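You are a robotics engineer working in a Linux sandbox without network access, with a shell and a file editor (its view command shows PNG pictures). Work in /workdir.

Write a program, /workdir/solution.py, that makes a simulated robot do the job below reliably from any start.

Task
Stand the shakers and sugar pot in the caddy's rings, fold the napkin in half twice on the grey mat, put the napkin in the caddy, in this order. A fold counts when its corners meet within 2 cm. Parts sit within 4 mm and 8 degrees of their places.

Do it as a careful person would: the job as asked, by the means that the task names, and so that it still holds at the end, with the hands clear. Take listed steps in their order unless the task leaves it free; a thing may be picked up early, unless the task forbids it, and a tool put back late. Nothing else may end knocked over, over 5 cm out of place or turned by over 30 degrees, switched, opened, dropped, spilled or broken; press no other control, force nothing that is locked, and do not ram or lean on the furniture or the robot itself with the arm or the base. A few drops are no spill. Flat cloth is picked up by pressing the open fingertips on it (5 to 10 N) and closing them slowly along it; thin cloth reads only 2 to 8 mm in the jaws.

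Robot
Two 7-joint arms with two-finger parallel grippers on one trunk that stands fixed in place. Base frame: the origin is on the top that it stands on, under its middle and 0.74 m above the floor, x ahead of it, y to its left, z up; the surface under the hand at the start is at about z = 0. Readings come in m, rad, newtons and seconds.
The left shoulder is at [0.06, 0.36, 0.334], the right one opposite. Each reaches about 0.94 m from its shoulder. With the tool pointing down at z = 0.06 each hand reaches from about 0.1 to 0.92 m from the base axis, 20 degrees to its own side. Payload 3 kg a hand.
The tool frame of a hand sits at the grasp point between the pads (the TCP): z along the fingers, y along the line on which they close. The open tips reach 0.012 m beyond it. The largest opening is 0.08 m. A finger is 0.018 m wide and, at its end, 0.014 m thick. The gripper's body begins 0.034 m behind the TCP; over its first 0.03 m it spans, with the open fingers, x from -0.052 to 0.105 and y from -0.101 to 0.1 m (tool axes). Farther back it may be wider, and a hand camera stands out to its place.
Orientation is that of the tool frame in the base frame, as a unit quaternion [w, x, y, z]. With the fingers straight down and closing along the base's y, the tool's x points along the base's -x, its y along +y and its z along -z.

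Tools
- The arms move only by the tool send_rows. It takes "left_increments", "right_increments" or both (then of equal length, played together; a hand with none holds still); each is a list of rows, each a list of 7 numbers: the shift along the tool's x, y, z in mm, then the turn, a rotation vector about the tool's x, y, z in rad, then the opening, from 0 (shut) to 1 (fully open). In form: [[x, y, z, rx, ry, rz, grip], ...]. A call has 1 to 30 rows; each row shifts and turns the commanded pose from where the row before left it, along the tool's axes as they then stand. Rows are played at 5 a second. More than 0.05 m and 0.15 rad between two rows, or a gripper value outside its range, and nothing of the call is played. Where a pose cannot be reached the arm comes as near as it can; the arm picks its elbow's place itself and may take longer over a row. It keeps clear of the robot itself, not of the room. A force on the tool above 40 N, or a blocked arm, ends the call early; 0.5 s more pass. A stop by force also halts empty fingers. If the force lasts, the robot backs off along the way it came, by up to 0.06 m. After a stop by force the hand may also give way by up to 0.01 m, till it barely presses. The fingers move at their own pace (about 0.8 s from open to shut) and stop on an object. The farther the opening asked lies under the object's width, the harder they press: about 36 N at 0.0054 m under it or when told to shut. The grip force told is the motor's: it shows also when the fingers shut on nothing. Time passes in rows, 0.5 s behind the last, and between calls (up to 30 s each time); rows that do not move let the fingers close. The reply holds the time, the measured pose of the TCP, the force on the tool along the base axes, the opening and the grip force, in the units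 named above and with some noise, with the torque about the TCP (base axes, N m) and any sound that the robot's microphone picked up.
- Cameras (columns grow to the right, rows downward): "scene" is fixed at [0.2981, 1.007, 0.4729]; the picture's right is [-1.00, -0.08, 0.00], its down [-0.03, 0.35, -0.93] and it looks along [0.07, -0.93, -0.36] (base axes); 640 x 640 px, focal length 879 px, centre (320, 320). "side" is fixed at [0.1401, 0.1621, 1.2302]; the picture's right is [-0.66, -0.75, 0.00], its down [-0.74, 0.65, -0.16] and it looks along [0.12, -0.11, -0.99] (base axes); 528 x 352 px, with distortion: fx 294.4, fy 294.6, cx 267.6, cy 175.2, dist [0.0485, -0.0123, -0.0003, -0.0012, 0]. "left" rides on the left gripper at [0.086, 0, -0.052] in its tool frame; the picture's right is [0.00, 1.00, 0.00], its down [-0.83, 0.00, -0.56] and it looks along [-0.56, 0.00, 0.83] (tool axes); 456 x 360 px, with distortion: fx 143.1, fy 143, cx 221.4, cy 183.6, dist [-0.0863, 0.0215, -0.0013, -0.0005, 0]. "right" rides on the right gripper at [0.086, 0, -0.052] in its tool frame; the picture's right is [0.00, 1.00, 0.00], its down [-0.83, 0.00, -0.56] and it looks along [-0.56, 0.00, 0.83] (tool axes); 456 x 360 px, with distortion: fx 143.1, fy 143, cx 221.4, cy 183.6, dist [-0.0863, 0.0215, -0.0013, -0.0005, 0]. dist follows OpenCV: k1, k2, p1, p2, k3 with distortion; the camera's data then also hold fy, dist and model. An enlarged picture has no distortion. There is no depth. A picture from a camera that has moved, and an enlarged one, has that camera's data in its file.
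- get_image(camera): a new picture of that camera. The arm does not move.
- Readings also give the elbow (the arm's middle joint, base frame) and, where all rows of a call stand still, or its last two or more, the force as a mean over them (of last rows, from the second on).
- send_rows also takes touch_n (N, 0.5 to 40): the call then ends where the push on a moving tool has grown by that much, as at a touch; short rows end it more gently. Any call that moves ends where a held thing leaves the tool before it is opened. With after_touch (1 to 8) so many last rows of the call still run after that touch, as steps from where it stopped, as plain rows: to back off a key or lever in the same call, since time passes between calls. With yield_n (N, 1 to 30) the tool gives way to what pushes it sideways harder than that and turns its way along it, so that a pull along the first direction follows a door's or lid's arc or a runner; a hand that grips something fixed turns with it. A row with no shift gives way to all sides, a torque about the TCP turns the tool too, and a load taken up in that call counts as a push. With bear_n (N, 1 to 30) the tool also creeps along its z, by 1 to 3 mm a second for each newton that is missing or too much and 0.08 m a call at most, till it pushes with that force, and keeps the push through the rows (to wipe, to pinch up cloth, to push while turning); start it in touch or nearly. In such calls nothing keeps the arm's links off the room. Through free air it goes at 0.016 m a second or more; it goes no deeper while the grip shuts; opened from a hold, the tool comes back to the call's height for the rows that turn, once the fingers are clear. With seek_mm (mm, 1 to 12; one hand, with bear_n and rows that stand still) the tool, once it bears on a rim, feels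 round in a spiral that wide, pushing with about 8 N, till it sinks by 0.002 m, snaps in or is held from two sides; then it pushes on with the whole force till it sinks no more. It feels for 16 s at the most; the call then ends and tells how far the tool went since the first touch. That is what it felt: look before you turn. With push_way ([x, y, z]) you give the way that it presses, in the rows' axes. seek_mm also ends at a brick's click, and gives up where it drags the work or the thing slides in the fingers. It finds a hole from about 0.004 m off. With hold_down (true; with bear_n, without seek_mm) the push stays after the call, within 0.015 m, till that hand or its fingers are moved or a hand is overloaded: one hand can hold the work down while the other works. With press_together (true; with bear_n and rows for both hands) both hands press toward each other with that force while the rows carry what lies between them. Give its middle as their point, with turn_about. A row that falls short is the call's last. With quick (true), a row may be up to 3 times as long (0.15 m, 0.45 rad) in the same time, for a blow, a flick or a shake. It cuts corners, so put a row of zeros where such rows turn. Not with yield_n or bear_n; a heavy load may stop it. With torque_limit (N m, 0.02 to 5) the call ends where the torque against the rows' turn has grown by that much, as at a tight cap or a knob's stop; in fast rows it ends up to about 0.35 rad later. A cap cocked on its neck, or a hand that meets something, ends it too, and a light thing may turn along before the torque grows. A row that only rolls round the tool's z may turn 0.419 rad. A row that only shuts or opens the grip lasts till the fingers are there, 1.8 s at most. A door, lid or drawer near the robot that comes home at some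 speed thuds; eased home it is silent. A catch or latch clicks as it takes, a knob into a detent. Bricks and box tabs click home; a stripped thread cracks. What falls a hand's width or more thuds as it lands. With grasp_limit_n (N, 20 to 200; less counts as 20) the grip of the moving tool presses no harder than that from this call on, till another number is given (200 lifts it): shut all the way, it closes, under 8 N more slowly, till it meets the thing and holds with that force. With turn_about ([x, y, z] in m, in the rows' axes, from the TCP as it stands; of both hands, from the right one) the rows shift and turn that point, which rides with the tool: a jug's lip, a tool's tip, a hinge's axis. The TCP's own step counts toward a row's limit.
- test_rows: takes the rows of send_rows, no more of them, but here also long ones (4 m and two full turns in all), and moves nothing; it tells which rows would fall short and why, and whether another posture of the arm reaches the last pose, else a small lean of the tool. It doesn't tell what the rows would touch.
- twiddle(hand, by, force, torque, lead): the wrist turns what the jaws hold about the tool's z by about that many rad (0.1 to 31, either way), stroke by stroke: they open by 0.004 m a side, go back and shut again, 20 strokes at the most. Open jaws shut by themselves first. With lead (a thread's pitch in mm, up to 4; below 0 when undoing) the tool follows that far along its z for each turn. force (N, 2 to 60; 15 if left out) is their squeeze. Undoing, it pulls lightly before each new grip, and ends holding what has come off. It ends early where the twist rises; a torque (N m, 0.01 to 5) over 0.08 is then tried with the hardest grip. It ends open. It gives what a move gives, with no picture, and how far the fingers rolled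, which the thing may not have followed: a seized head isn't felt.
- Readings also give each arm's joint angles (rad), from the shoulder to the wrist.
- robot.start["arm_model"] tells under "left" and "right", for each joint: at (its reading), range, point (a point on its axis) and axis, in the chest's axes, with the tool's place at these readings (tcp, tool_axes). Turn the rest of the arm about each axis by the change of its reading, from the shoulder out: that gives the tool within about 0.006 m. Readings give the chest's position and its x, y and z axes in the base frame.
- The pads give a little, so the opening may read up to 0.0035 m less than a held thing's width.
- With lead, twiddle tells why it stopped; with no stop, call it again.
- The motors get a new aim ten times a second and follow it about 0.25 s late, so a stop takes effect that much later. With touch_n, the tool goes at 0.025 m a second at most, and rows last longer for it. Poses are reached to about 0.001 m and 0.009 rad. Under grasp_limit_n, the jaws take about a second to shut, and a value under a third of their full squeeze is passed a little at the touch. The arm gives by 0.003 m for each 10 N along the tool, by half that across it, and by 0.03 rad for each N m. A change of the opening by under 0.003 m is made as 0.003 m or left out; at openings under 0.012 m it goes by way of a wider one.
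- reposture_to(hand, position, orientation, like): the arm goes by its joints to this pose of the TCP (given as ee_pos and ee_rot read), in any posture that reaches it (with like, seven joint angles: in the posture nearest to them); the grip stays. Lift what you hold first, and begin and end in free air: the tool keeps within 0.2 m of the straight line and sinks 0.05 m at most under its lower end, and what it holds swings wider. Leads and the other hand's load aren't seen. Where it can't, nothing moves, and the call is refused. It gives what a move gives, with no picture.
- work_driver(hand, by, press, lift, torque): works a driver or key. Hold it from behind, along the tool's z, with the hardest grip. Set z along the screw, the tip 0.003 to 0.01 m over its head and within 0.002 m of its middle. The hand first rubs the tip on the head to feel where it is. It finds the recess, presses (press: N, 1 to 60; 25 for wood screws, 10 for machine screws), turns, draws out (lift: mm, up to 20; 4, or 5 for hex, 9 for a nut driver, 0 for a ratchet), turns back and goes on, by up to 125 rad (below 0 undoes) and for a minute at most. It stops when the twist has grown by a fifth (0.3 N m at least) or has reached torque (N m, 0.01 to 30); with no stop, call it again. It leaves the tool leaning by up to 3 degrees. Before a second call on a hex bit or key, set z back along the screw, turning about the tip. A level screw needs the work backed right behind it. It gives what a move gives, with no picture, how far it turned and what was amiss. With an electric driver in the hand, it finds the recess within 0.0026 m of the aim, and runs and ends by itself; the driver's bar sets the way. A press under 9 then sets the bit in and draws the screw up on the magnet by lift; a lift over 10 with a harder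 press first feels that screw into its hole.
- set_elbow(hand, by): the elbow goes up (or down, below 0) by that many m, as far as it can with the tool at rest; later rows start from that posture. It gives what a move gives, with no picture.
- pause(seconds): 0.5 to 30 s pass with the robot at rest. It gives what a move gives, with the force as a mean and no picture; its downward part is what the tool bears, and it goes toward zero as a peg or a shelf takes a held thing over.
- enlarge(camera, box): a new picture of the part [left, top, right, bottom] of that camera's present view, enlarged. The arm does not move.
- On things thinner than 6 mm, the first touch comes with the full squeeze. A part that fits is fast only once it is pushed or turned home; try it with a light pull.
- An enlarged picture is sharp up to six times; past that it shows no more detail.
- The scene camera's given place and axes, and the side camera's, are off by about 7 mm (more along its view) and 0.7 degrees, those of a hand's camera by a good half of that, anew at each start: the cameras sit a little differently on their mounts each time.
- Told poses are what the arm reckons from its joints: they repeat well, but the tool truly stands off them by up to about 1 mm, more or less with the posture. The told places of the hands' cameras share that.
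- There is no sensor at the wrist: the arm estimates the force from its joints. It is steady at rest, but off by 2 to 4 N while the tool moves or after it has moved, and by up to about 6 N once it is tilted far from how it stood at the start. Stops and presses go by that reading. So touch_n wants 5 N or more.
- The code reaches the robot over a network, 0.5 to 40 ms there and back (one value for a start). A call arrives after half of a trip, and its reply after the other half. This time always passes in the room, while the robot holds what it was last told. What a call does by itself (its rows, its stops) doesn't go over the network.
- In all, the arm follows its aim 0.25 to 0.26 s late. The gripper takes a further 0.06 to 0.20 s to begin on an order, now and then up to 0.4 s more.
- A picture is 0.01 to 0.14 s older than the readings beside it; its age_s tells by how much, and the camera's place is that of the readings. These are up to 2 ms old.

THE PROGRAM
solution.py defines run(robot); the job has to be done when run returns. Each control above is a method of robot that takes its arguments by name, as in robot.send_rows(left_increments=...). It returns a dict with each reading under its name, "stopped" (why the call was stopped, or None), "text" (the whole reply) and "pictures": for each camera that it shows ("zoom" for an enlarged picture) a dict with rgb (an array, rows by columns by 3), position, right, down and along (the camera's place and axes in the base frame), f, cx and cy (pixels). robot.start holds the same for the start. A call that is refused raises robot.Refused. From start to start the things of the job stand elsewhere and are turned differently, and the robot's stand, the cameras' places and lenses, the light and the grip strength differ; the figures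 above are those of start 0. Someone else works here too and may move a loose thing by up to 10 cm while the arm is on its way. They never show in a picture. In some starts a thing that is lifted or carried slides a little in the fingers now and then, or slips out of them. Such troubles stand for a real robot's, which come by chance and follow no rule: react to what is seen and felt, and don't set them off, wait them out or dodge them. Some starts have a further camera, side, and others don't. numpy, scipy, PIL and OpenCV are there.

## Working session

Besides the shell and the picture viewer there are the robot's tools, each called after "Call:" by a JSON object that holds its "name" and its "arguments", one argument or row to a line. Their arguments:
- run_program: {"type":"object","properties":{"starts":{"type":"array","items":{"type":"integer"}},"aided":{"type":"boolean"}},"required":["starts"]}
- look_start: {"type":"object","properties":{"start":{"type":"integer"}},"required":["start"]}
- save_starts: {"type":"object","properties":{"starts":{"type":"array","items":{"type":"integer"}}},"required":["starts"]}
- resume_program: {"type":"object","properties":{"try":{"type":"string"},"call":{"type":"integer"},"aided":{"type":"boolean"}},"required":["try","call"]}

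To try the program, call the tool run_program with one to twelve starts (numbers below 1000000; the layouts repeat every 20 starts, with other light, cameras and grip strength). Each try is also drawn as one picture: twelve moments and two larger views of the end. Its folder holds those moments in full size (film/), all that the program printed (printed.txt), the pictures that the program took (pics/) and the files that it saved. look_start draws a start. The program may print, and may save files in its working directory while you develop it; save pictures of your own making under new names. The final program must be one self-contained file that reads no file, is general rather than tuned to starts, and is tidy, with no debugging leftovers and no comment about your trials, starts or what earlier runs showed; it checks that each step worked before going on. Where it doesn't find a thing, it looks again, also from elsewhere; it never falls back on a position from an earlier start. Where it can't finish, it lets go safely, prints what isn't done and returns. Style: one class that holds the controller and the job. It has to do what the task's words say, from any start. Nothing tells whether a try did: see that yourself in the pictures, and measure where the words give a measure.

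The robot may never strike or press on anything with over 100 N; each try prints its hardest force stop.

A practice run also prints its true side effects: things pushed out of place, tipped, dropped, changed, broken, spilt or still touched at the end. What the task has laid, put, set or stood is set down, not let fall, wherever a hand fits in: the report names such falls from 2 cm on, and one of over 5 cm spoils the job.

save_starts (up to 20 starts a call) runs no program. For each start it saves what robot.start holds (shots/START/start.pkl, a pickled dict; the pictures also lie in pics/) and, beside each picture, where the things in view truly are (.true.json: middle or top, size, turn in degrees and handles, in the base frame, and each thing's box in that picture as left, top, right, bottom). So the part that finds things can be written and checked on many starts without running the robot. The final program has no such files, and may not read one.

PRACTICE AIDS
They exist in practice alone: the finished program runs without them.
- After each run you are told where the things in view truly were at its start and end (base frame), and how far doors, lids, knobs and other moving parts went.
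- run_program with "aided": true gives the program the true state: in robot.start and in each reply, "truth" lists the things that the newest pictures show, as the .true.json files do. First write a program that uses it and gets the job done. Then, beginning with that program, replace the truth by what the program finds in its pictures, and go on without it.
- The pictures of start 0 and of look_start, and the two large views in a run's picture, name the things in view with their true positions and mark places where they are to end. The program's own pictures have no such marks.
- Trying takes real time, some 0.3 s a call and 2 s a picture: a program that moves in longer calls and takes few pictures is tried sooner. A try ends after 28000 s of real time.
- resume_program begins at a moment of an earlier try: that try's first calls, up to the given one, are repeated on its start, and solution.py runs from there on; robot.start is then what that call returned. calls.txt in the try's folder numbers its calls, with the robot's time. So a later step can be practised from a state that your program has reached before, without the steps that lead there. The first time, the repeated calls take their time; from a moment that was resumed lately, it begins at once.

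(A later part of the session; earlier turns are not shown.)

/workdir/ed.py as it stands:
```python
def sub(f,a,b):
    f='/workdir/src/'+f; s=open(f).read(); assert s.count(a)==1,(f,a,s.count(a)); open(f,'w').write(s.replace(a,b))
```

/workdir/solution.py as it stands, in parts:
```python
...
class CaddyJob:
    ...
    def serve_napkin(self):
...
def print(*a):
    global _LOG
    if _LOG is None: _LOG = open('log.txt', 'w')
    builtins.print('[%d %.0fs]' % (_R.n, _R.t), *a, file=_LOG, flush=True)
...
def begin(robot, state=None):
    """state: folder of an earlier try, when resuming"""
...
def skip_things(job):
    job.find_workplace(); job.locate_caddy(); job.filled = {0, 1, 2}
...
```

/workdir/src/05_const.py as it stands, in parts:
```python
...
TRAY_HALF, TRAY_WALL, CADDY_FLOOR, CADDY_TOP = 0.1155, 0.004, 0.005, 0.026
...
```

```bash
cd /workdir; cat src/80_napkin.py | sed -n 250,526p; sed -n 36,66p src/05_const.py
```

```text
        """Press the shut fingertips on two corners and draw them apart, which opens pleats between them."""
        grips = {hand: shifted(grip, 0.012 - grip.flap, 0.008 - grip.margin) for hand, grip in grips.items()}
        slack = NAPKIN - 0.01 - length(grips["right"].place - grips["left"].place)
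        pressed = SQUASHED - 0.001
        self.hover(grips)
        self.move({hand: [waypoint(grip, 0.0, z) for z in (0.05, 0.05, 0.04, 0.02, 0.008, 0.003, pressed, pressed)]
                   + [waypoint(shifted(grip, -0.4 * part * slack, -part * share * slack), 0.0, pressed)
                      for part in np.linspace(0, 1, 9)]
                   for (hand, grip), share in zip(grips.items(), (0.3, 0.7))})
        self.lift_hands(grips)

    def swing(self, stations, *arguments, **options):
        """Take both hands through stations: their middle, height, span from left to right hand, and lean apart."""
        def pose(side, middle, z, span, lean):
            if lean is None:
                return at(middle + side * span / 2, z), None
            pitch = lean * (side < 0) * np.interp(middle[1] - self.shoulder["right"][1], (0.07, 0.22), (0.8, 0.0))
            pitch += side * np.interp(length(span), (0.21, 0.29), (0.22, 0.0))
            return (at(middle + side * span / 2, z),
                    leaning(pointing_down(heading(span), pitch), lean * (0.85 - 0.15 * side), -side * left_of(span)))

        self.move({hand: [pose(side, *station) for station in stations] for hand, side in zip(HANDS, (-1, 1))},
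                  *arguments, **options)
        self.check_hold()

    def span(self):
        return (self.position("right") - self.position("left"))[:2]

    def as_held(self, grips):
        """Grips of a long edge, moved to where the upright hands now hold it."""
        along = unit(self.span())
        return {hand: grip._replace(place=self.position(hand)[:2], inward=-left_of(along), along=way * along,
                                    rotation=self.rotation(hand)) for (hand, grip), way in zip(grips.items(), (1, -1))}

    def hang(self, grips):
        """Lift the napkin by two pinched corners and pull it taut over the mat's left edge. Returns the hands' span."""
        across, start = direction(self.mat[2]), self.lane(0.02, 0.412)
        span, full = grips["right"].place - grips["left"].place, NAPKIN - sum(grip.margin for grip in grips.values())
        middle, width = grips["left"].place + span / 2, min(length(span), full - 0.009) - 0.003
        aside = middle + [0.0, max(0.0, start[1] - 0.07 - grips["left"].place[1])]
        self.swing([(middle, max(0.05, self.position("left")[2]), span, None), (aside, 0.17, span, 0.15),
                    ((aside + start) / 2, 0.28, width * unit(unit(span) + across), 0.4),
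                    (start, 0.37, width * across, 0.4)], 0.035)
        for _ in range(2):
            if length(self.span()) < full - 0.008:
                self.swing([(start, 0.37, (full + 0.016) * across, None)], touch_n=5)
        print("w span", self.span(), [self.reading[hand + "_ft_force"] for hand in HANDS])  #D
        return (length(self.span()) - 0.004) * across

    def lay_out(self, grips, span):
        """Lay the hanging napkin out over the mat from left to right, which turns it over, and let go."""
        end, ahead = self.lane_end() + 0.02, min(0.29, self.fence() - 0.415) + length(span) / 2
        stations = (*UNFURL, (end - 0.025, 0.05, 0.0))
        self.swing([(self.lane(far, ahead), z, span, lean) for far, z, lean in stations], 0.03)
        self.napkin, self.turns = self.lane(0.2, ahead), self.turns + 1
        grips = {hand: shifted(grip, 0.025) for hand, grip in self.as_held(grips).items()}
        self.tried = [shifted(grip, grip.flap, -grip.margin).place for grip in grips.values()]
        self.drop_edge(grips, 1)

    # ------------------------------------------------------------ folding

    def free_corner(self, hand, expected, outward):
        """An end of the napkin's free edge, as the hand on that side sees it; None if it doesn't lie well."""
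        outline = self.cloth_in(self.look(hand, expected, 0.11), 0.007)
        if outline is None:
            return None
        corners = [corner for corner in corners_of(outline) if corner.merit > 0.2
                   and length(corner.point - expected) < 0.07 and corner.inward @ outward < -1.0]
        print("w free", hand, (expected * 1000).round(), [((c.point * 1000).round(), round(c.merit, 2)) for c in corners], corner_toward(outline, outward))  #D
        if corners:
            return max(corners, key=lambda corner: corner.merit).point
        point = corner_toward(outline, outward)
        return point if length(point - expected) < 0.07 and np.linalg.norm(outline - point, axis=1).min() < 0.018 else None

    def fold_over(self, grips):
        """Trail the spread napkin toward the mat's left edge by the held edge, and lay that on the free one.

        Returns False, with the edge still held, if the free one doesn't lie straight.
        """
        far, span = self.lane_end(), length(self.span()) * direction(self.mat[2])
        self.swing([((self.position("left") + self.position("right"))[:2] / 2, 0.06, self.span(), None)]
                   + [(self.lane(far - back, 0.42), z, span, 0.0) for back, z in DRAPE], 0.02)
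        middle, along = self.lane(far - 0.07, 0.42), unit(span)
        ends = [self.free_corner(hand, middle + side * NAPKIN / 2 * along, side * along - left_of(along))
                for hand, side in zip(HANDS, (-1, 1))]
        trueK(self, "mid", False)  #D
        least = NAPKIN * (0.92 if self.turns < TURNS else 0.85)
        if any(end is None for end in ends) or length(ends[1] - ends[0]) < least:
            return False
        self.napkin = np.mean(ends, 0) + NAPKIN / 4 * left_of(along)
        self.lay_edge(over_edge(self.as_held(grips), ends))
        return True

    def fold_once(self, outline):
        """Bring the napkin a stage nearer to its first fold: onto the mat, spread out, or folded."""
        corners = corners_of(outline)
        share = area_of(outline) / NAPKIN ** 2
        ready = is_flat(outline) and is_askew(outline) if self.turns < TURNS else share > 0.85
        print("open", round(share, 2), ready, is_flat(outline), [((c.point * 1000).round().astype(int).tolist(), round(c.merit, 2)) for c in corners])  #D
        pair = self.corner_pair(corners, len(outline), ready) if share > 0.33 else None
        if pair is None:
            return self.slide_across(corners)
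        points, grips = pair
        self.stretched = not self.stretched and share > 0.6 and length(points[1] - points[0]) < NAPKIN - 0.025
        if self.stretched:
            return self.stretch(grips)
        self.tried += points
        if ready and grips["left"].inward[1] < -0.8:
            keep(self)  #D
            grips = self.pinch(self.aim(grips, 1))
            trueK(self, "held")  #D
            if self.fold_over(grips):
                return
        else:
            self.hover(grips)
            grips = self.pinch(grips)
        self.lay_out(grips, self.hang(grips))

    def fold_again(self, outline):
        """Fold the far end of the halved napkin onto its near end, after drawing that away from the trunk."""
        corners = quadrangle(outline)
        grips = self.pinch(back_to_back(self.aim(far_edge_grips(corners), 2)), 2)
        right = grips["right"]
        trueK(self, "held")  #D
        top = right.place[0] - min(self.fence() - 0.11, 0.6)
        expected = corners[0] - ((corners[0] - right.place) @ right.inward - top - 0.2) * right.inward
        self.carry(grips, [(0.0, 0.02)] + [(top + ahead, z) for ahead, z in RAISING])
        corner = self.near_corner(right, expected, 0.07)
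        trueK(self, "mid", False)  #D
        if corner is None:
            raise RuntimeError("the near end of the napkin doesn't lie well")
        self.napkin = corner + NAPKIN / 4 * (right.along - right.inward)
        self.lay_edge(moved(grips, corner - shifted(right, right.flap, -right.margin).place))

    def near_corner(self, grip, expected, reach):
        """The near right corner of the halved napkin, seen past the right hand's grip; None if it isn't within reach."""
        outline = self.cloth_in(self.look("right", expected, 0.04 + reach), 0.005)
        corner = None if outline is None else corner_toward(outline, grip.inward - grip.along)
        return None if corner is None or length(corner - expected) > reach else corner

    def put_in_caddy(self, outline):
        """Pinch all layers at the napkin's closed edge and trail it low over the tray's wall."""
        corners = quadrangle(outline)
        grip = spine_grip(corners)
        if not self.has_room("left", grip):
            self.folds = 0
            raise RuntimeError("there is no room to take the folded napkin")
        self.park("right")
        self.hover({"left": grip})
        view = self.look("left", corners.mean(0), 0.13)
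        outline = self.cloth_in(view, 4 * LAYER)
        print("aim4", None if outline is None else ((quadrangle(outline) - corners) * 1000).round().tolist())  #D
        if outline is None or length(quadrangle(outline)[2:].mean(0) - corners[2:].mean(0)) > 0.02:
            raise RuntimeError("the napkin isn't where it was")
        grip = self.pinch({"left": grip}, 4)["left"]
        trueK(self, "held")  #D
        end = grip._replace(place=in_frame(self.caddy, (0.016, 0.06)),
                            inward=-left_of(direction(self.caddy[2])), rotation=pointing_down(self.caddy[2]))
        before = waypoint(end, 0.25, TRAIL)
        self.move({"left": [waypoint(grip, -0.01, 0.025), (at((grip.place + before[0][:2]) / 2, TRAIL),), before]}, 0.012)
        self.check_hold()
        self.napkin = self.caddy[:2]
        trueK(self, "before")  #D
        self.carry({"left": end}, OVER_RIM, 0.01)
        trueK(self, "laid")  #D
        self.undo_pinch(end)

    def undo_pinch(self, grip):
        """Let go of the napkin in the tray by the reverse of the stroke that gathered it."""
        self.held, floor = [], CADDY_FLOOR + 4 * SQUASHED - 0.002
        stroke = [(-gap / 2, floor, gap) for gap in (0.0, *np.linspace(0, FLAP, 12), FLAP)]
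        self.attempt(self.carry, {"left": grip}, [(0.0, floor + 0.003)] + stroke)
        self.move({"left": [(self.position("left") + z * UP,) for z in (0.01, 0.03)]}, 0.02)
        self.lift_hands(["left"])

    def in_caddy(self, outline):
        """Whether an outline is that of the folded napkin, lying within the tray's walls."""
        box = bounding_box(outline)
        reach = np.abs(self.in_tray_frame(outline)).max()
        print("tray", box, reach, area_of(outline) / NAPKIN ** 2)  #D
        return reach < TRAY_HALF + 0.003 and area_of(outline) > max(0.14 * NAPKIN ** 2, 0.75 * box[3] * box[4])

    def in_tray_frame(self, points):
        return turned(points - self.caddy[:2], -self.caddy[2])

    def see_corners(self, near):
        """Look closely at the stack of corners in the tray. Returns its tips and its top corner, in the tray's frame."""
        inward, corner = direction(self.caddy[2] + np.pi / 4), in_frame(self.caddy, near)
        self.travel("right", at(corner + 0.086 * inward, 0.105), pointing_down(heading(inward)), FULL_OPENING, 0.105)
        view = self.look("right", corner + 0.02 * inward, 0.055, 0.02)
        outline = self.cloth_in(view, CADDY_FLOOR + 0.003)
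        if outline is None:
            raise RuntimeError("the napkin isn't where it was")
        tips = stack_tips(self.in_tray_frame(outline))
        return tips, top_corner(view, self.caddy, tips.min(0))

    def nudge(self, place, shift):
        """Press the shut fingertips on the napkin at a place in the tray, and draw its upper layers along."""
        place = np.maximum(place, NUDGE_BOUNDS - np.minimum(shift, 0))
        grip = Grip(in_frame(self.caddy, place), unit(turned(shift, self.caddy[2])), None,
                    pointing_down(self.caddy[2] + np.pi), 0.0, 0.0, 0.0)
        pressed, far = CADDY_FLOOR + 0.0012, length(shift)
        self.travel("right", *waypoint(grip, 0.0, 0.05), height=0.105)
        self.bend_wrist("right")
        self.carry({"right": grip}, [(0.0, pressed + z) for z in (0.03, 0.02, 0.012, 0.006, 0.002, 0.0, 0.0)]
                   + [(part * far, pressed) for part in (0.25, 0.5, 0.75, 1.0, 1.0, 1.0)]
                   + [(far, pressed + z) for z in (0.003, 0.01, 0.03, 0.07)], 0.02)

    def square_up(self, outline):
        """Draw the upper corners back onto the lower ones, if the way over the tray's wall has shifted them."""
        tips, draws = stack_tips(self.in_tray_frame(outline)), 0
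        for left in range(NUDGES, -1, -1):
            tips, top = self.see_corners(tips.min(0))
            trueK(self, "tray%d" % (NUDGES - left), False); print("w stack", (in_frame(self.caddy, tips) * 1000).round().tolist(), top is not None and (in_frame(self.caddy, top) * 1000).round())  #D
            self.spread = pdist(np.vstack([tips, tips[0] if top is None else top])).max()
            if top is None or not left:
                return
            fan = tips[tips[:, 0].argmin()] - tips[tips[:, 1].argmin()]
            miss = tips.min(0) + TOP_INSET - [0.0, min(0.8 * max(0.0, fan[1] - 0.01), 0.012)] - top
            if fan[0] < -0.013 and length(fan) > MEETING and draws < 2 and left > 1 and miss[1] > -0.008:
                draws += 1
                print("w set far")  #D
                self.nudge(tips.min(0) + [0.1, 0.035], np.array([0.012, 0.0]))
            elif length(miss) > 0.006:
                print("w set", (miss * 1000).round())  #D
                self.nudge(top + (0.024 if miss[1] < -0.005 else 0.045), miss * min(1.0, 0.025 / length(miss)))
            else:
                return

    def release_cloth(self):
        """After a trouble: bring down what is still held of the napkin, let it go and take the hands away."""
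        holding, self.held = [hand for hand in HANDS if self.holds_cloth(hand) and hand in self.held], []
        if holding:
            self.attempt(self.move, {hand: [(at(self.position(hand), 0.04),)] for hand in holding}, touch_n=12)
            self.attempt(self.set_opening, dict.fromkeys(holding, 0.03))
        low = [hand for hand in HANDS if self.position(hand)[2] < CLEAR_HEIGHT - 0.01]
        if low:
            self.attempt(self.lift_hands, low)
        self.park_both()

    def fold_and_carry(self):
        """Look at the napkin and take the next step with it, until it lies in the tray. Returns its outline there."""
        for _ in range(ROUNDS):
            try:
                outline = self.see_napkin()
                if self.folds == 2 and np.abs(self.in_tray_frame(outline.mean(0))).max() < TRAY_HALF:
                    return outline
                while self.folds and not is_folded(outline, self.folds):
                    self.folds -= 1
                keep(self)  #D
                (self.fold_once, self.fold_again, self.put_in_caddy)[self.folds](outline)
            except (RuntimeError, self.robot.Refused) as trouble:
                print(f"Trouble: {trouble}")
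                self.release_cloth()
        raise RuntimeError("the napkin isn't folded and in the caddy")

    def serve_napkin(self):
        outline = self.fold_and_carry()
        if self.in_caddy(outline):
            if not self.attempt(self.square_up, outline):
                self.release_cloth()
            outline = self.see_napkin()
        if not self.in_caddy(outline):
            raise RuntimeError("the napkin doesn't lie folded within the caddy's walls")
        if self.spread > MEETING:
            raise RuntimeError(f"the napkin is in the caddy, but its corners seem {self.spread * 100:.1f} cm apart")

    # ------------------------------------------------------------ the job

    def do(self):
        try:
            self.find_workplace()
            self.stand_things()
            self.serve_napkin()
        except (RuntimeError, self.robot.Refused) as trouble:
            print(f"Not done: {trouble}")
        self.park_both()
Grip = namedtuple("Grip", "place inward along rotation flap margin gap")
MARGIN, FLAP, RUN_UP, STROKE = 0.02, 0.035, 0.021, 0.074
SLIDE_MARGIN, FOLD_MARGIN, DOUBLE_MARGINS, DOUBLE_FLAP = 0.025, 0.04, (0.022, 0.031), 0.036
SPINE_FLAP, SPINE_SHIFT = 0.047, 0.025
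# The tool's height with its fingertips on the bare mat.
TIP_HEIGHT, TIP_THICKNESS = 0.012, 0.014
# To pinch so many layers: how much lower the tool aims, and how much higher the inner fingertip is than the outer.
PINCHES = {1: (0.0015, 0.0008), 2: (0.001, 0.0016), 4: (0.003, 0.0008)}
# A layer of the cloth, lying loose and under a fingertip.
LAYER, SQUASHED = 0.002, 0.0008
# For each fold, the arc on which the held edge comes down: how far short of its place, and how high.
LANDINGS = (((0.115, 0.1), (0.085, 0.07), (0.058, 0.043), (0.036, 0.026), (0.026, 0.022), (0.016, 0.019),
             (0.007, 0.015), (0.001, 0.01)),
            ((0.07, 0.112), (0.046, 0.082), (0.028, 0.047), (0.019, 0.026), (0.016, 0.022), (0.008, 0.019),
             (0.004, 0.015), (0.001, 0.01)))
# The way of the held edge before the second fold: how far back from the farthest place, and how high.
RAISING = ((0.0, 0.19), (0.02, 0.125), (0.04, 0.115))
# For each fold, how much farther and inward the hands go, for the cloth that the pinch and the fold take up.
ALLOWANCES = ({"left": (0.018, -0.007), "right": (0.008, 0.003)}, {"left": (0.009, -0.001), "right": (0.005, 0.001)})
# How far in from the mat's left edge the napkin is laid out, where the arms allow it.
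LANE = 0.315
# To lay the hanging napkin out: how far in from the mat's left edge the hands are, how high, and their lean.
UNFURL = ((0.0, 0.35, 0.35), (0.03, 0.315, 0.35), (0.11, 0.27, 0.35), (0.24, 0.12, 0.15))
# The way of the held edge before the first fold: how far back from the lane's end, and how high.
DRAPE = ((0.27, 0.125), (0.305, 0.125), (0.26, 0.125), (0.235, 0.12))
# The way of the folded napkin's closed edge into the tray: how far short of its place, and how high.
TRAIL = 0.045
OVER_RIM = ((0.18, 0.075), (0.06, 0.075), (0.03, 0.055), (0.003, 0.025), (0.0, 0.012), (0.0, CADDY_FLOOR + 0.004))
# In the tray: where the top corner belongs, from the outermost one, and how near and how far right the fingers may press.
TOP_INSET, NUDGE_BOUNDS = np.array([0.007, 0.007]), np.array([-0.068, -0.093])
ROUNDS, TURNS, NUDGES = 18, 3, 6
```

```bash
cd /workdir; python3 - <<'EOF'
from ed import sub
sub('05_const.py', '''# The way of the folded napkin's closed edge into the tray: how far short of its place, and how high.
TRAIL = 0.045
OVER_RIM = ((0.18, 0.075), (0.06, 0.075), (0.03, 0.055), (0.003, 0.025), (0.0, 0.012), (0.0, CADDY_FLOOR + 0.004))
''', '''# The way of the folded napkin's closed edge into the tray: how far short of its place, and how high.
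# It goes past its place and comes back, which pushes the inner layers out to the corners.
TRAIL = 0.045
OVER_RIM = ((0.18, 0.09), (0.1, 0.105), (0.046, 0.105), (0.025, 0.075), (0.011, 0.062), (0.0, 0.044), (-0.009, 0.025),
            (-0.012, 0.012), (-0.012, CADDY_FLOOR + 0.004), (0.002, CADDY_FLOOR + 0.004))
''')
EOF
cat > e.py <<'EOF'
@guarded
def run(robot):
    job = begin(robot); print('VAR', 0)
    skip_things(job); job.serve_napkin()
EOF
sh mk.sh; python3 -c "import ast;ast.parse(open('solution.py').read())"; cat s59.py | head -40; cat s61.py | head -50
```

```text
# s59.py runs: increments before->laid->end
import sys,numpy as np
from s36 import load
for run in sys.argv[1:]:
    R=[]
    for d,V,K1,K2,K3,E,L in load([run]):
        tags=[t for t,_ in E]
        if 'before' not in tags or np.abs(K2-K2[0]).max()>30 or 'undone' in tags: continue
        b=tags.index('before'); r=lambda K:(K-K[0])[1:,:2].ravel()
        R.append(np.r_[r(E[b+1][1])-r(E[b][1]),r(E[b+2][1])-r(E[b+1][1]),E[b+1][1][0],E[b+2][1][0]-E[b+1][1][0]])
    R=np.array(R); print(run,len(R),'\n',R.mean(0).round(1),'\n',R.std(0).round(1))
# s61.py runs: fold 2 phases
import sys,re,numpy as np
from s36 import load
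from scipy.spatial.distance import pdist
R=[]
for d,V,K1,K2,K3,E,L in load(sys.argv[1:]):
    tags=[t for t,_ in E]
    if 'let' not in tags: continue
    i=tags.index('let'); f=lambda v:'(%3d,%3d,%2d)'%tuple(v); g=lambda v:'(%3d,%3d)'%tuple(v[:2])
    k=[n for n,l in enumerate(L) if 'K let' in l][0]
    w=[l for l in L[:k] if 'w pinch' in l][-1].split('w pinch')[1]; w=[round(float(x)*1000,1) for x in re.findall(r'0\.\d+',w)]
    tcp=np.array(eval([l for l in L[:k] if '] tcp ' in l][-1].split('tcp ')[1]))*1000
    aim=[np.round(np.array([float(x) if x!='None' else 0 for x in l.split()[-2:]])*1000).astype(int).tolist() for l in L[:k] if re.search('aim (left|right)',l)][-2:]
    held=[K for t,K in E[:i] if t=='held'][-1]; mid=[K for t,K in E[:i] if t=='mid'][-1]; laid=E[i-1][1]; let=E[i][1]
    R.append((pdist(K2).max(),'%s f1 %s %s w%s aimR%s held C%s D%s | Aslide%s laid C%s D%s let C%s D%s | end C%s D%s %d'%(d[14:].replace('start',''),g(K1[2]-K1[3]),'z%2d,%2d'%(K1[2,2],K1[3,2]),w,aim[1],f(held[2]-tcp[1]*[1,1,0]),f(held[3]-tcp[1]*[1,1,0]),g(laid[0]-mid[0]),f(laid[2]-laid[0]),f(laid[3]-laid[0]),g(let[2]-let[0]),g(let[3]-let[0]),g(K2[2]-K2[0]),g(K2[3]-K2[0]),pdist(K2).max())))
for s,l in sorted(R): print(l)
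```

Call:
{"name": "run_program", "arguments": {
  "starts": [335,336,337,338,339,340,341,342,343,344,345,346],
  "aided": true
}}

```text
start 335: the program ran to its end; ended at 276 s after 132 calls; force stops 0; side effects: none; picture: runs/157_start335/film.png
truly, at the start (base frame, m): shaker middle [0.272, 0.299, 0.037], turned 95.0 degrees; shaker middle [0.355, 0.269, 0.037], turned 105.0 degrees; sugar pot middle [0.363, 0.353, 0.037], turned 104.0 degrees; napkin middle [0.276, 0.108, 0.014], its own corners [[0.219, 0.187, 0.001], [0.19, 0.031, 0.001], [0.351, 0.022, 0.001], [0.353, 0.205, 0.001]], 30% lying open; grey mat top [0.4, -0.285, 0.0], turned 90.0 degrees; caddy top [0.575, 0.125, 0.005], turned 90.0 degrees; caddy middle [0.544, 0.125, 0.013], turned 90.0 degrees
truly, at the end (base frame, m): shaker middle [0.272, 0.299, 0.037], turned 95.0 degrees; shaker middle [0.355, 0.269, 0.037], turned 105.0 degrees; sugar pot middle [0.363, 0.353, 0.037], turned 104.0 degrees; napkin middle [0.576, 0.146, 0.011], its own corners [[0.504, 0.058, 0.006], [0.502, 0.066, 0.006], [0.501, 0.055, 0.007], [0.513, 0.059, 0.011]], 25% lying open; grey mat top [0.4, -0.285, 0.0], turned 90.0 degrees; caddy top [0.575, 0.125, 0.005], turned 90.0 degrees; caddy middle [0.544, 0.125, 0.013], turned 90.0 degrees

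start 336: the program ran to its end; ended at 256 s after 124 calls; force stops 0; side effects: none; picture: runs/157_start336/film.png
truly, at the start (base frame, m): shaker middle [0.283, 0.231, 0.037], turned 97.0 degrees; shaker middle [0.336, 0.282, 0.037], turned 86.0 degrees; sugar pot middle [0.38, 0.358, 0.037], turned 58.0 degrees; napkin middle [0.276, 0.108, 0.014], its own corners [[0.219, 0.187, 0.001], [0.19, 0.031, 0.001], [0.351, 0.022, 0.001], [0.353, 0.205, 0.001]], 30% lying open; grey mat top [0.4, -0.285, 0.0], turned 90.0 degrees; caddy top [0.575, 0.125, 0.005], turned 90.0 degrees; caddy middle [0.544, 0.125, 0.013], turned 90.0 degrees
truly, at the end (base frame, m): shaker middle [0.283, 0.231, 0.037], turned 97.0 degrees; shaker middle [0.336, 0.282, 0.037], turned 86.0 degrees; sugar pot middle [0.38, 0.358, 0.037], turned 58.0 degrees; napkin middle [0.574, 0.136, 0.01], its own corners [[0.505, 0.046, 0.008], [0.504, 0.051, 0.008], [0.493, 0.053, 0.011], [0.502, 0.056, 0.018]], 26% lying open; grey mat top [0.4, -0.285, 0.0], turned 90.0 degrees; caddy top [0.575, 0.125, 0.005], turned 90.0 degrees; caddy middle [0.544, 0.125, 0.013], turned 90.0 degrees

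start 337: the program ran to its end; ended at 279 s after 133 calls; force stops 0; side effects: none; picture: runs/157_start337/film.png
truly, at the start (base frame, m): shaker middle [0.285, 0.312, 0.037], turned 127.0 degrees; shaker middle [0.307, 0.252, 0.037], turned 102.0 degrees; sugar pot middle [0.408, 0.34, 0.037], turned 72.0 degrees; napkin middle [0.276, 0.108, 0.014], its own corners [[0.219, 0.187, 0.001], [0.19, 0.031, 0.001], [0.351, 0.022, 0.001], [0.353, 0.205, 0.001]], 30% lying open; grey mat top [0.4, -0.285, 0.0], turned 90.0 degrees; caddy top [0.575, 0.125, 0.005], turned 90.0 degrees; caddy middle [0.544, 0.125, 0.013], turned 90.0 degrees
truly, at the end (base frame, m): shaker middle [0.285, 0.312, 0.037], turned 127.0 degrees; shaker middle [0.307, 0.252, 0.037], turned 102.0 degrees; sugar pot middle [0.408, 0.34, 0.037], turned 72.0 degrees; napkin middle [0.573, 0.147, 0.011], its own corners [[0.499, 0.061, 0.006], [0.497, 0.071, 0.006], [0.493, 0.059, 0.007], [0.506, 0.064, 0.02]], 25% lying open; grey mat top [0.4, -0.285, 0.0], turned 90.0 degrees; caddy top [0.575, 0.125, 0.005], turned 90.0 degrees; caddy middle [0.544, 0.125, 0.013], turned 90.0 degrees

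start 338: the program ran to its end; ended at 278 s after 132 calls; force stops 0; side effects: none; picture: runs/157_start338/film.png
truly, at the start (base frame, m): shaker middle [0.084, 0.174, 0.037], turned 84.0 degrees; shaker middle [0.333, 0.239, 0.037], turned 96.0 degrees; sugar pot middle [0.33, 0.323, 0.037], turned 101.0 degrees; napkin middle [0.276, 0.108, 0.014], its own corners [[0.219, 0.187, 0.001], [0.19, 0.031, 0.001], [0.351, 0.022, 0.001], [0.353, 0.205, 0.001]], 30% lying open; grey mat top [0.4, -0.285, 0.0], turned 90.0 degrees; caddy top [0.575, 0.125, 0.005], turned 90.0 degrees; caddy middle [0.544, 0.125, 0.013], turned 90.0 degrees
truly, at the end (base frame, m): shaker middle [0.084, 0.174, 0.037], turned 84.0 degrees; shaker middle [0.333, 0.239, 0.037], turned 96.0 degrees; sugar pot middle [0.33, 0.323, 0.037], turned 101.0 degrees; napkin middle [0.572, 0.147, 0.012], its own corners [[0.504, 0.054, 0.01], [0.502, 0.064, 0.007], [0.491, 0.063, 0.012], [0.501, 0.062, 0.017]], 24% lying open; grey mat top [0.4, -0.285, 0.0], turned 90.0 degrees; caddy top [0.575, 0.125, 0.005], turned 90.0 degrees; caddy middle [0.544, 0.125, 0.013], turned 90.0 degrees

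start 339: the program ran to its end; ended at 342 s after 152 calls; force stops 0; side effects: none; picture: runs/157_start339/film.png
truly, at the start (base frame, m): shaker middle [0.257, 0.33, 0.037], turned 62.0 degrees; shaker middle [0.253, 0.26, 0.037], turned 97.0 degrees; sugar pot middle [0.366, 0.325, 0.037], turned 73.0 degrees; napkin middle [0.276, 0.108, 0.014], its own corners [[0.219, 0.187, 0.001], [0.19, 0.031, 0.001], [0.351, 0.022, 0.001], [0.353, 0.205, 0.001]], 30% lying open; grey mat top [0.4, -0.285, 0.0], turned 90.0 degrees; caddy top [0.575, 0.125, 0.005], turned 90.0 degrees; caddy middle [0.544, 0.125, 0.013], turned 90.0 degrees
truly, at the end (base frame, m): shaker middle [0.257, 0.33, 0.037], turned 62.0 degrees; shaker middle [0.253, 0.26, 0.037], turned 97.0 degrees; sugar pot middle [0.366, 0.325, 0.037], turned 73.0 degrees; napkin middle [0.562, 0.14, 0.012], its own corners [[0.494, 0.05, 0.011], [0.489, 0.072, 0.007], [0.466, 0.068, 0.011], [0.479, 0.055, 0.016]], 25% lying open; grey mat top [0.4, -0.285, 0.0], turned 90.0 degrees; caddy top [0.575, 0.125, 0.005], turned 90.0 degrees; caddy middle [0.544, 0.125, 0.013], turned 90.0 degrees
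EXC RuntimeError: the napkin is in the caddy, but its corners seem 3.4 cm apart

start 340: the program ran to its end; ended at 334 s after 148 calls; force stops 0; side effects: none; picture: runs/157_start340/film.png
truly, at the start (base frame, m): shaker middle [0.137, 0.21, 0.037], turned 102.0 degrees; shaker middle [0.464, 0.287, 0.037], turned 108.0 degrees; sugar pot middle [0.249, 0.316, 0.037], turned 91.0 degrees; napkin middle [0.276, 0.108, 0.014], its own corners [[0.219, 0.187, 0.001], [0.19, 0.031, 0.001], [0.351, 0.022, 0.001], [0.353, 0.205, 0.001]], 30% lying open; grey mat top [0.4, -0.285, 0.0], turned 90.0 degrees; caddy top [0.575, 0.125, 0.005], turned 90.0 degrees; caddy middle [0.544, 0.125, 0.013], turned 90.0 degrees
truly, at the end (base frame, m): shaker middle [0.137, 0.21, 0.037], turned 102.0 degrees; shaker middle [0.464, 0.287, 0.037], turned 108.0 degrees; sugar pot middle [0.249, 0.316, 0.037], turned 91.0 degrees; napkin middle [0.58, 0.144, 0.012], its own corners [[0.524, 0.044, 0.006], [0.523, 0.051, 0.007], [0.513, 0.048, 0.01], [0.528, 0.048, 0.014]], 25% lying open; grey mat top [0.4, -0.285, 0.0], turned 90.0 degrees; caddy top [0.575, 0.125, 0.005], turned 90.0 degrees; caddy middle [0.544, 0.125, 0.013], turned 90.0 degrees

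start 341: the program ran to its end; ended at 272 s after 132 calls; force stops 0; side effects: none; picture: runs/157_start341/film.png
truly, at the start (base frame, m): shaker middle [0.232, 0.28, 0.037], turned 112.0 degrees; shaker middle [0.421, 0.312, 0.037], turned 122.0 degrees; sugar pot middle [0.34, 0.346, 0.037], turned 117.0 degrees; napkin middle [0.276, 0.108, 0.014], its own corners [[0.219, 0.187, 0.001], [0.19, 0.031, 0.001], [0.351, 0.022, 0.001], [0.353, 0.205, 0.001]], 30% lying open; grey mat top [0.4, -0.285, 0.0], turned 90.0 degrees; caddy top [0.575, 0.125, 0.005], turned 90.0 degrees; caddy middle [0.544, 0.125, 0.013], turned 90.0 degrees
truly, at the end (base frame, m): shaker middle [0.232, 0.28, 0.037], turned 112.0 degrees; shaker middle [0.421, 0.312, 0.037], turned 122.0 degrees; sugar pot middle [0.34, 0.346, 0.037], turned 117.0 degrees; napkin middle [0.574, 0.143, 0.011], its own corners [[0.508, 0.057, 0.006], [0.507, 0.063, 0.006], [0.488, 0.052, 0.006], [0.5, 0.06, 0.016]], 26% lying open; grey mat top [0.4, -0.285, 0.0], turned 90.0 degrees; caddy top [0.575, 0.125, 0.005], turned 90.0 degrees; caddy middle [0.544, 0.125, 0.013], turned 90.0 degrees

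start 342: the program ran to its end; ended at 323 s after 146 calls; force stops 0; side effects: none; picture: runs/157_start342/film.png
truly, at the start (base frame, m): shaker middle [0.093, 0.122, 0.037], turned 121.0 degrees; shaker middle [0.362, 0.236, 0.037], turned 91.0 degrees; sugar pot middle [0.284, 0.255, 0.037], turned 125.0 degrees; napkin middle [0.276, 0.108, 0.014], its own corners [[0.219, 0.187, 0.001], [0.19, 0.031, 0.001], [0.351, 0.022, 0.001], [0.353, 0.205, 0.001]], 30% lying open; grey mat top [0.4, -0.285, 0.0], turned 90.0 degrees; caddy top [0.575, 0.125, 0.005], turned 90.0 degrees; caddy middle [0.544, 0.125, 0.013], turned 90.0 degrees
truly, at the end (base frame, m): shaker middle [0.093, 0.122, 0.037], turned 121.0 degrees; shaker middle [0.362, 0.236, 0.037], turned 91.0 degrees; sugar pot middle [0.284, 0.255, 0.037], turned 125.0 degrees; napkin middle [0.571, 0.139, 0.012], its own corners [[0.501, 0.053, 0.006], [0.494, 0.077, 0.006], [0.475, 0.064, 0.006], [0.484, 0.063, 0.008]], 25% lying open; grey mat top [0.4, -0.285, 0.0], turned 90.0 degrees; caddy top [0.575, 0.125, 0.005], turned 90.0 degrees; caddy middle [0.544, 0.125, 0.013], turned 90.0 degrees
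EXC RuntimeError: the napkin is in the caddy, but its corners seem 2.8 cm apart

start 343: the program ran to its end; ended at 289 s after 136 calls; force stops 0; side effects: none; picture: runs/157_start343/film.png
truly, at the start (base frame, m): shaker middle [0.132, 0.166, 0.037], turned 78.0 degrees; shaker middle [0.346, 0.255, 0.037], turned 122.0 degrees; sugar pot middle [0.369, 0.358, 0.037], turned 122.0 degrees; napkin middle [0.276, 0.108, 0.014], its own corners [[0.219, 0.187, 0.001], [0.19, 0.031, 0.001], [0.351, 0.022, 0.001], [0.353, 0.205, 0.001]], 30% lying open; grey mat top [0.4, -0.285, 0.0], turned 90.0 degrees; caddy top [0.575, 0.125, 0.005], turned 90.0 degrees; caddy middle [0.544, 0.125, 0.013], turned 90.0 degrees
truly, at the end (base frame, m): shaker middle [0.132, 0.166, 0.037], turned 78.0 degrees; shaker middle [0.346, 0.255, 0.037], turned 122.0 degrees; sugar pot middle [0.369, 0.358, 0.037], turned 122.0 degrees; napkin middle [0.573, 0.146, 0.011], its own corners [[0.503, 0.059, 0.006], [0.5, 0.069, 0.006], [0.491, 0.06, 0.008], [0.502, 0.066, 0.021]], 24% lying open; grey mat top [0.4, -0.285, 0.0], turned 90.0 degrees; caddy top [0.575, 0.125, 0.005], turned 90.0 degrees; caddy middle [0.544, 0.125, 0.013], turned 90.0 degrees

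start 344: the program ran to its end; ended at 281 s after 132 calls; force stops 0; side effects: none; picture: runs/157_start344/film.png
truly, at the start (base frame, m): shaker middle [0.144, 0.21, 0.037], turned 123.0 degrees; shaker middle [0.272, 0.238, 0.037], turned 83.0 degrees; sugar pot middle [0.324, 0.335, 0.037], turned 128.0 degrees; napkin middle [0.276, 0.108, 0.014], its own corners [[0.219, 0.187, 0.001], [0.19, 0.031, 0.001], [0.351, 0.022, 0.001], [0.353, 0.205, 0.001]], 30% lying open; grey mat top [0.4, -0.285, 0.0], turned 90.0 degrees; caddy top [0.575, 0.125, 0.005], turned 90.0 degrees; caddy middle [0.544, 0.125, 0.013], turned 90.0 degrees
truly, at the end (base frame, m): shaker middle [0.144, 0.21, 0.037], turned 123.0 degrees; shaker middle [0.272, 0.238, 0.037], turned 83.0 degrees; sugar pot middle [0.324, 0.335, 0.037], turned 128.0 degrees; napkin middle [0.577, 0.144, 0.011], its own corners [[0.508, 0.048, 0.007], [0.51, 0.058, 0.007], [0.507, 0.05, 0.009], [0.518, 0.054, 0.012]], 25% lying open; grey mat top [0.4, -0.285, 0.0], turned 90.0 degrees; caddy top [0.575, 0.125, 0.005], turned 90.0 degrees; caddy middle [0.544, 0.125, 0.013], turned 90.0 degrees

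start 345: the program ran to its end; ended at 276 s after 132 calls; force stops 0; side effects: none; picture: runs/157_start345/film.png
truly, at the start (base frame, m): shaker middle [0.239, 0.242, 0.037], turned 112.0 degrees; shaker middle [0.349, 0.246, 0.037], turned 105.0 degrees; sugar pot middle [0.331, 0.344, 0.037], turned 70.0 degrees; napkin middle [0.276, 0.108, 0.014], its own corners [[0.219, 0.187, 0.001], [0.19, 0.031, 0.001], [0.351, 0.022, 0.001], [0.353, 0.205, 0.001]], 30% lying open; grey mat top [0.4, -0.285, 0.0], turned 90.0 degrees; caddy top [0.575, 0.125, 0.005], turned 90.0 degrees; caddy middle [0.544, 0.125, 0.013], turned 90.0 degrees
truly, at the end (base frame, m): shaker middle [0.239, 0.242, 0.037], turned 112.0 degrees; shaker middle [0.349, 0.246, 0.037], turned 105.0 degrees; sugar pot middle [0.331, 0.344, 0.037], turned 70.0 degrees; napkin middle [0.572, 0.145, 0.011], its own corners [[0.502, 0.056, 0.007], [0.503, 0.061, 0.007], [0.488, 0.059, 0.011], [0.496, 0.067, 0.016]], 24% lying open; grey mat top [0.4, -0.285, 0.0], turned 90.0 degrees; caddy top [0.575, 0.125, 0.005], turned 90.0 degrees; caddy middle [0.544, 0.125, 0.013], turned 90.0 degrees

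start 346: the program ran to its end; ended at 289 s after 137 calls; force stops 0; side effects: none; picture: runs/157_start346/film.png
truly, at the start (base frame, m): shaker middle [0.125, 0.162, 0.037], turned 93.0 degrees; shaker middle [0.314, 0.233, 0.037], turned 103.0 degrees; sugar pot middle [0.402, 0.348, 0.037], turned 111.0 degrees; napkin middle [0.276, 0.108, 0.014], its own corners [[0.219, 0.187, 0.001], [0.19, 0.031, 0.001], [0.351, 0.022, 0.001], [0.353, 0.205, 0.001]], 30% lying open; grey mat top [0.4, -0.285, 0.0], turned 90.0 degrees; caddy top [0.575, 0.125, 0.005], turned 90.0 degrees; caddy middle [0.544, 0.125, 0.013], turned 90.0 degrees
truly, at the end (base frame, m): shaker middle [0.125, 0.162, 0.037], turned 93.0 degrees; shaker middle [0.314, 0.233, 0.037], turned 103.0 degrees; sugar pot middle [0.402, 0.348, 0.037], turned 111.0 degrees; napkin middle [0.581, 0.136, 0.011], its own corners [[0.525, 0.037, 0.007], [0.524, 0.045, 0.007], [0.507, 0.04, 0.01], [0.52, 0.046, 0.021]], 26% lying open; grey mat top [0.4, -0.285, 0.0], turned 90.0 degrees; caddy top [0.575, 0.125, 0.005], turned 90.0 degrees; caddy middle [0.544, 0.125, 0.013], turned 90.0 degrees
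```

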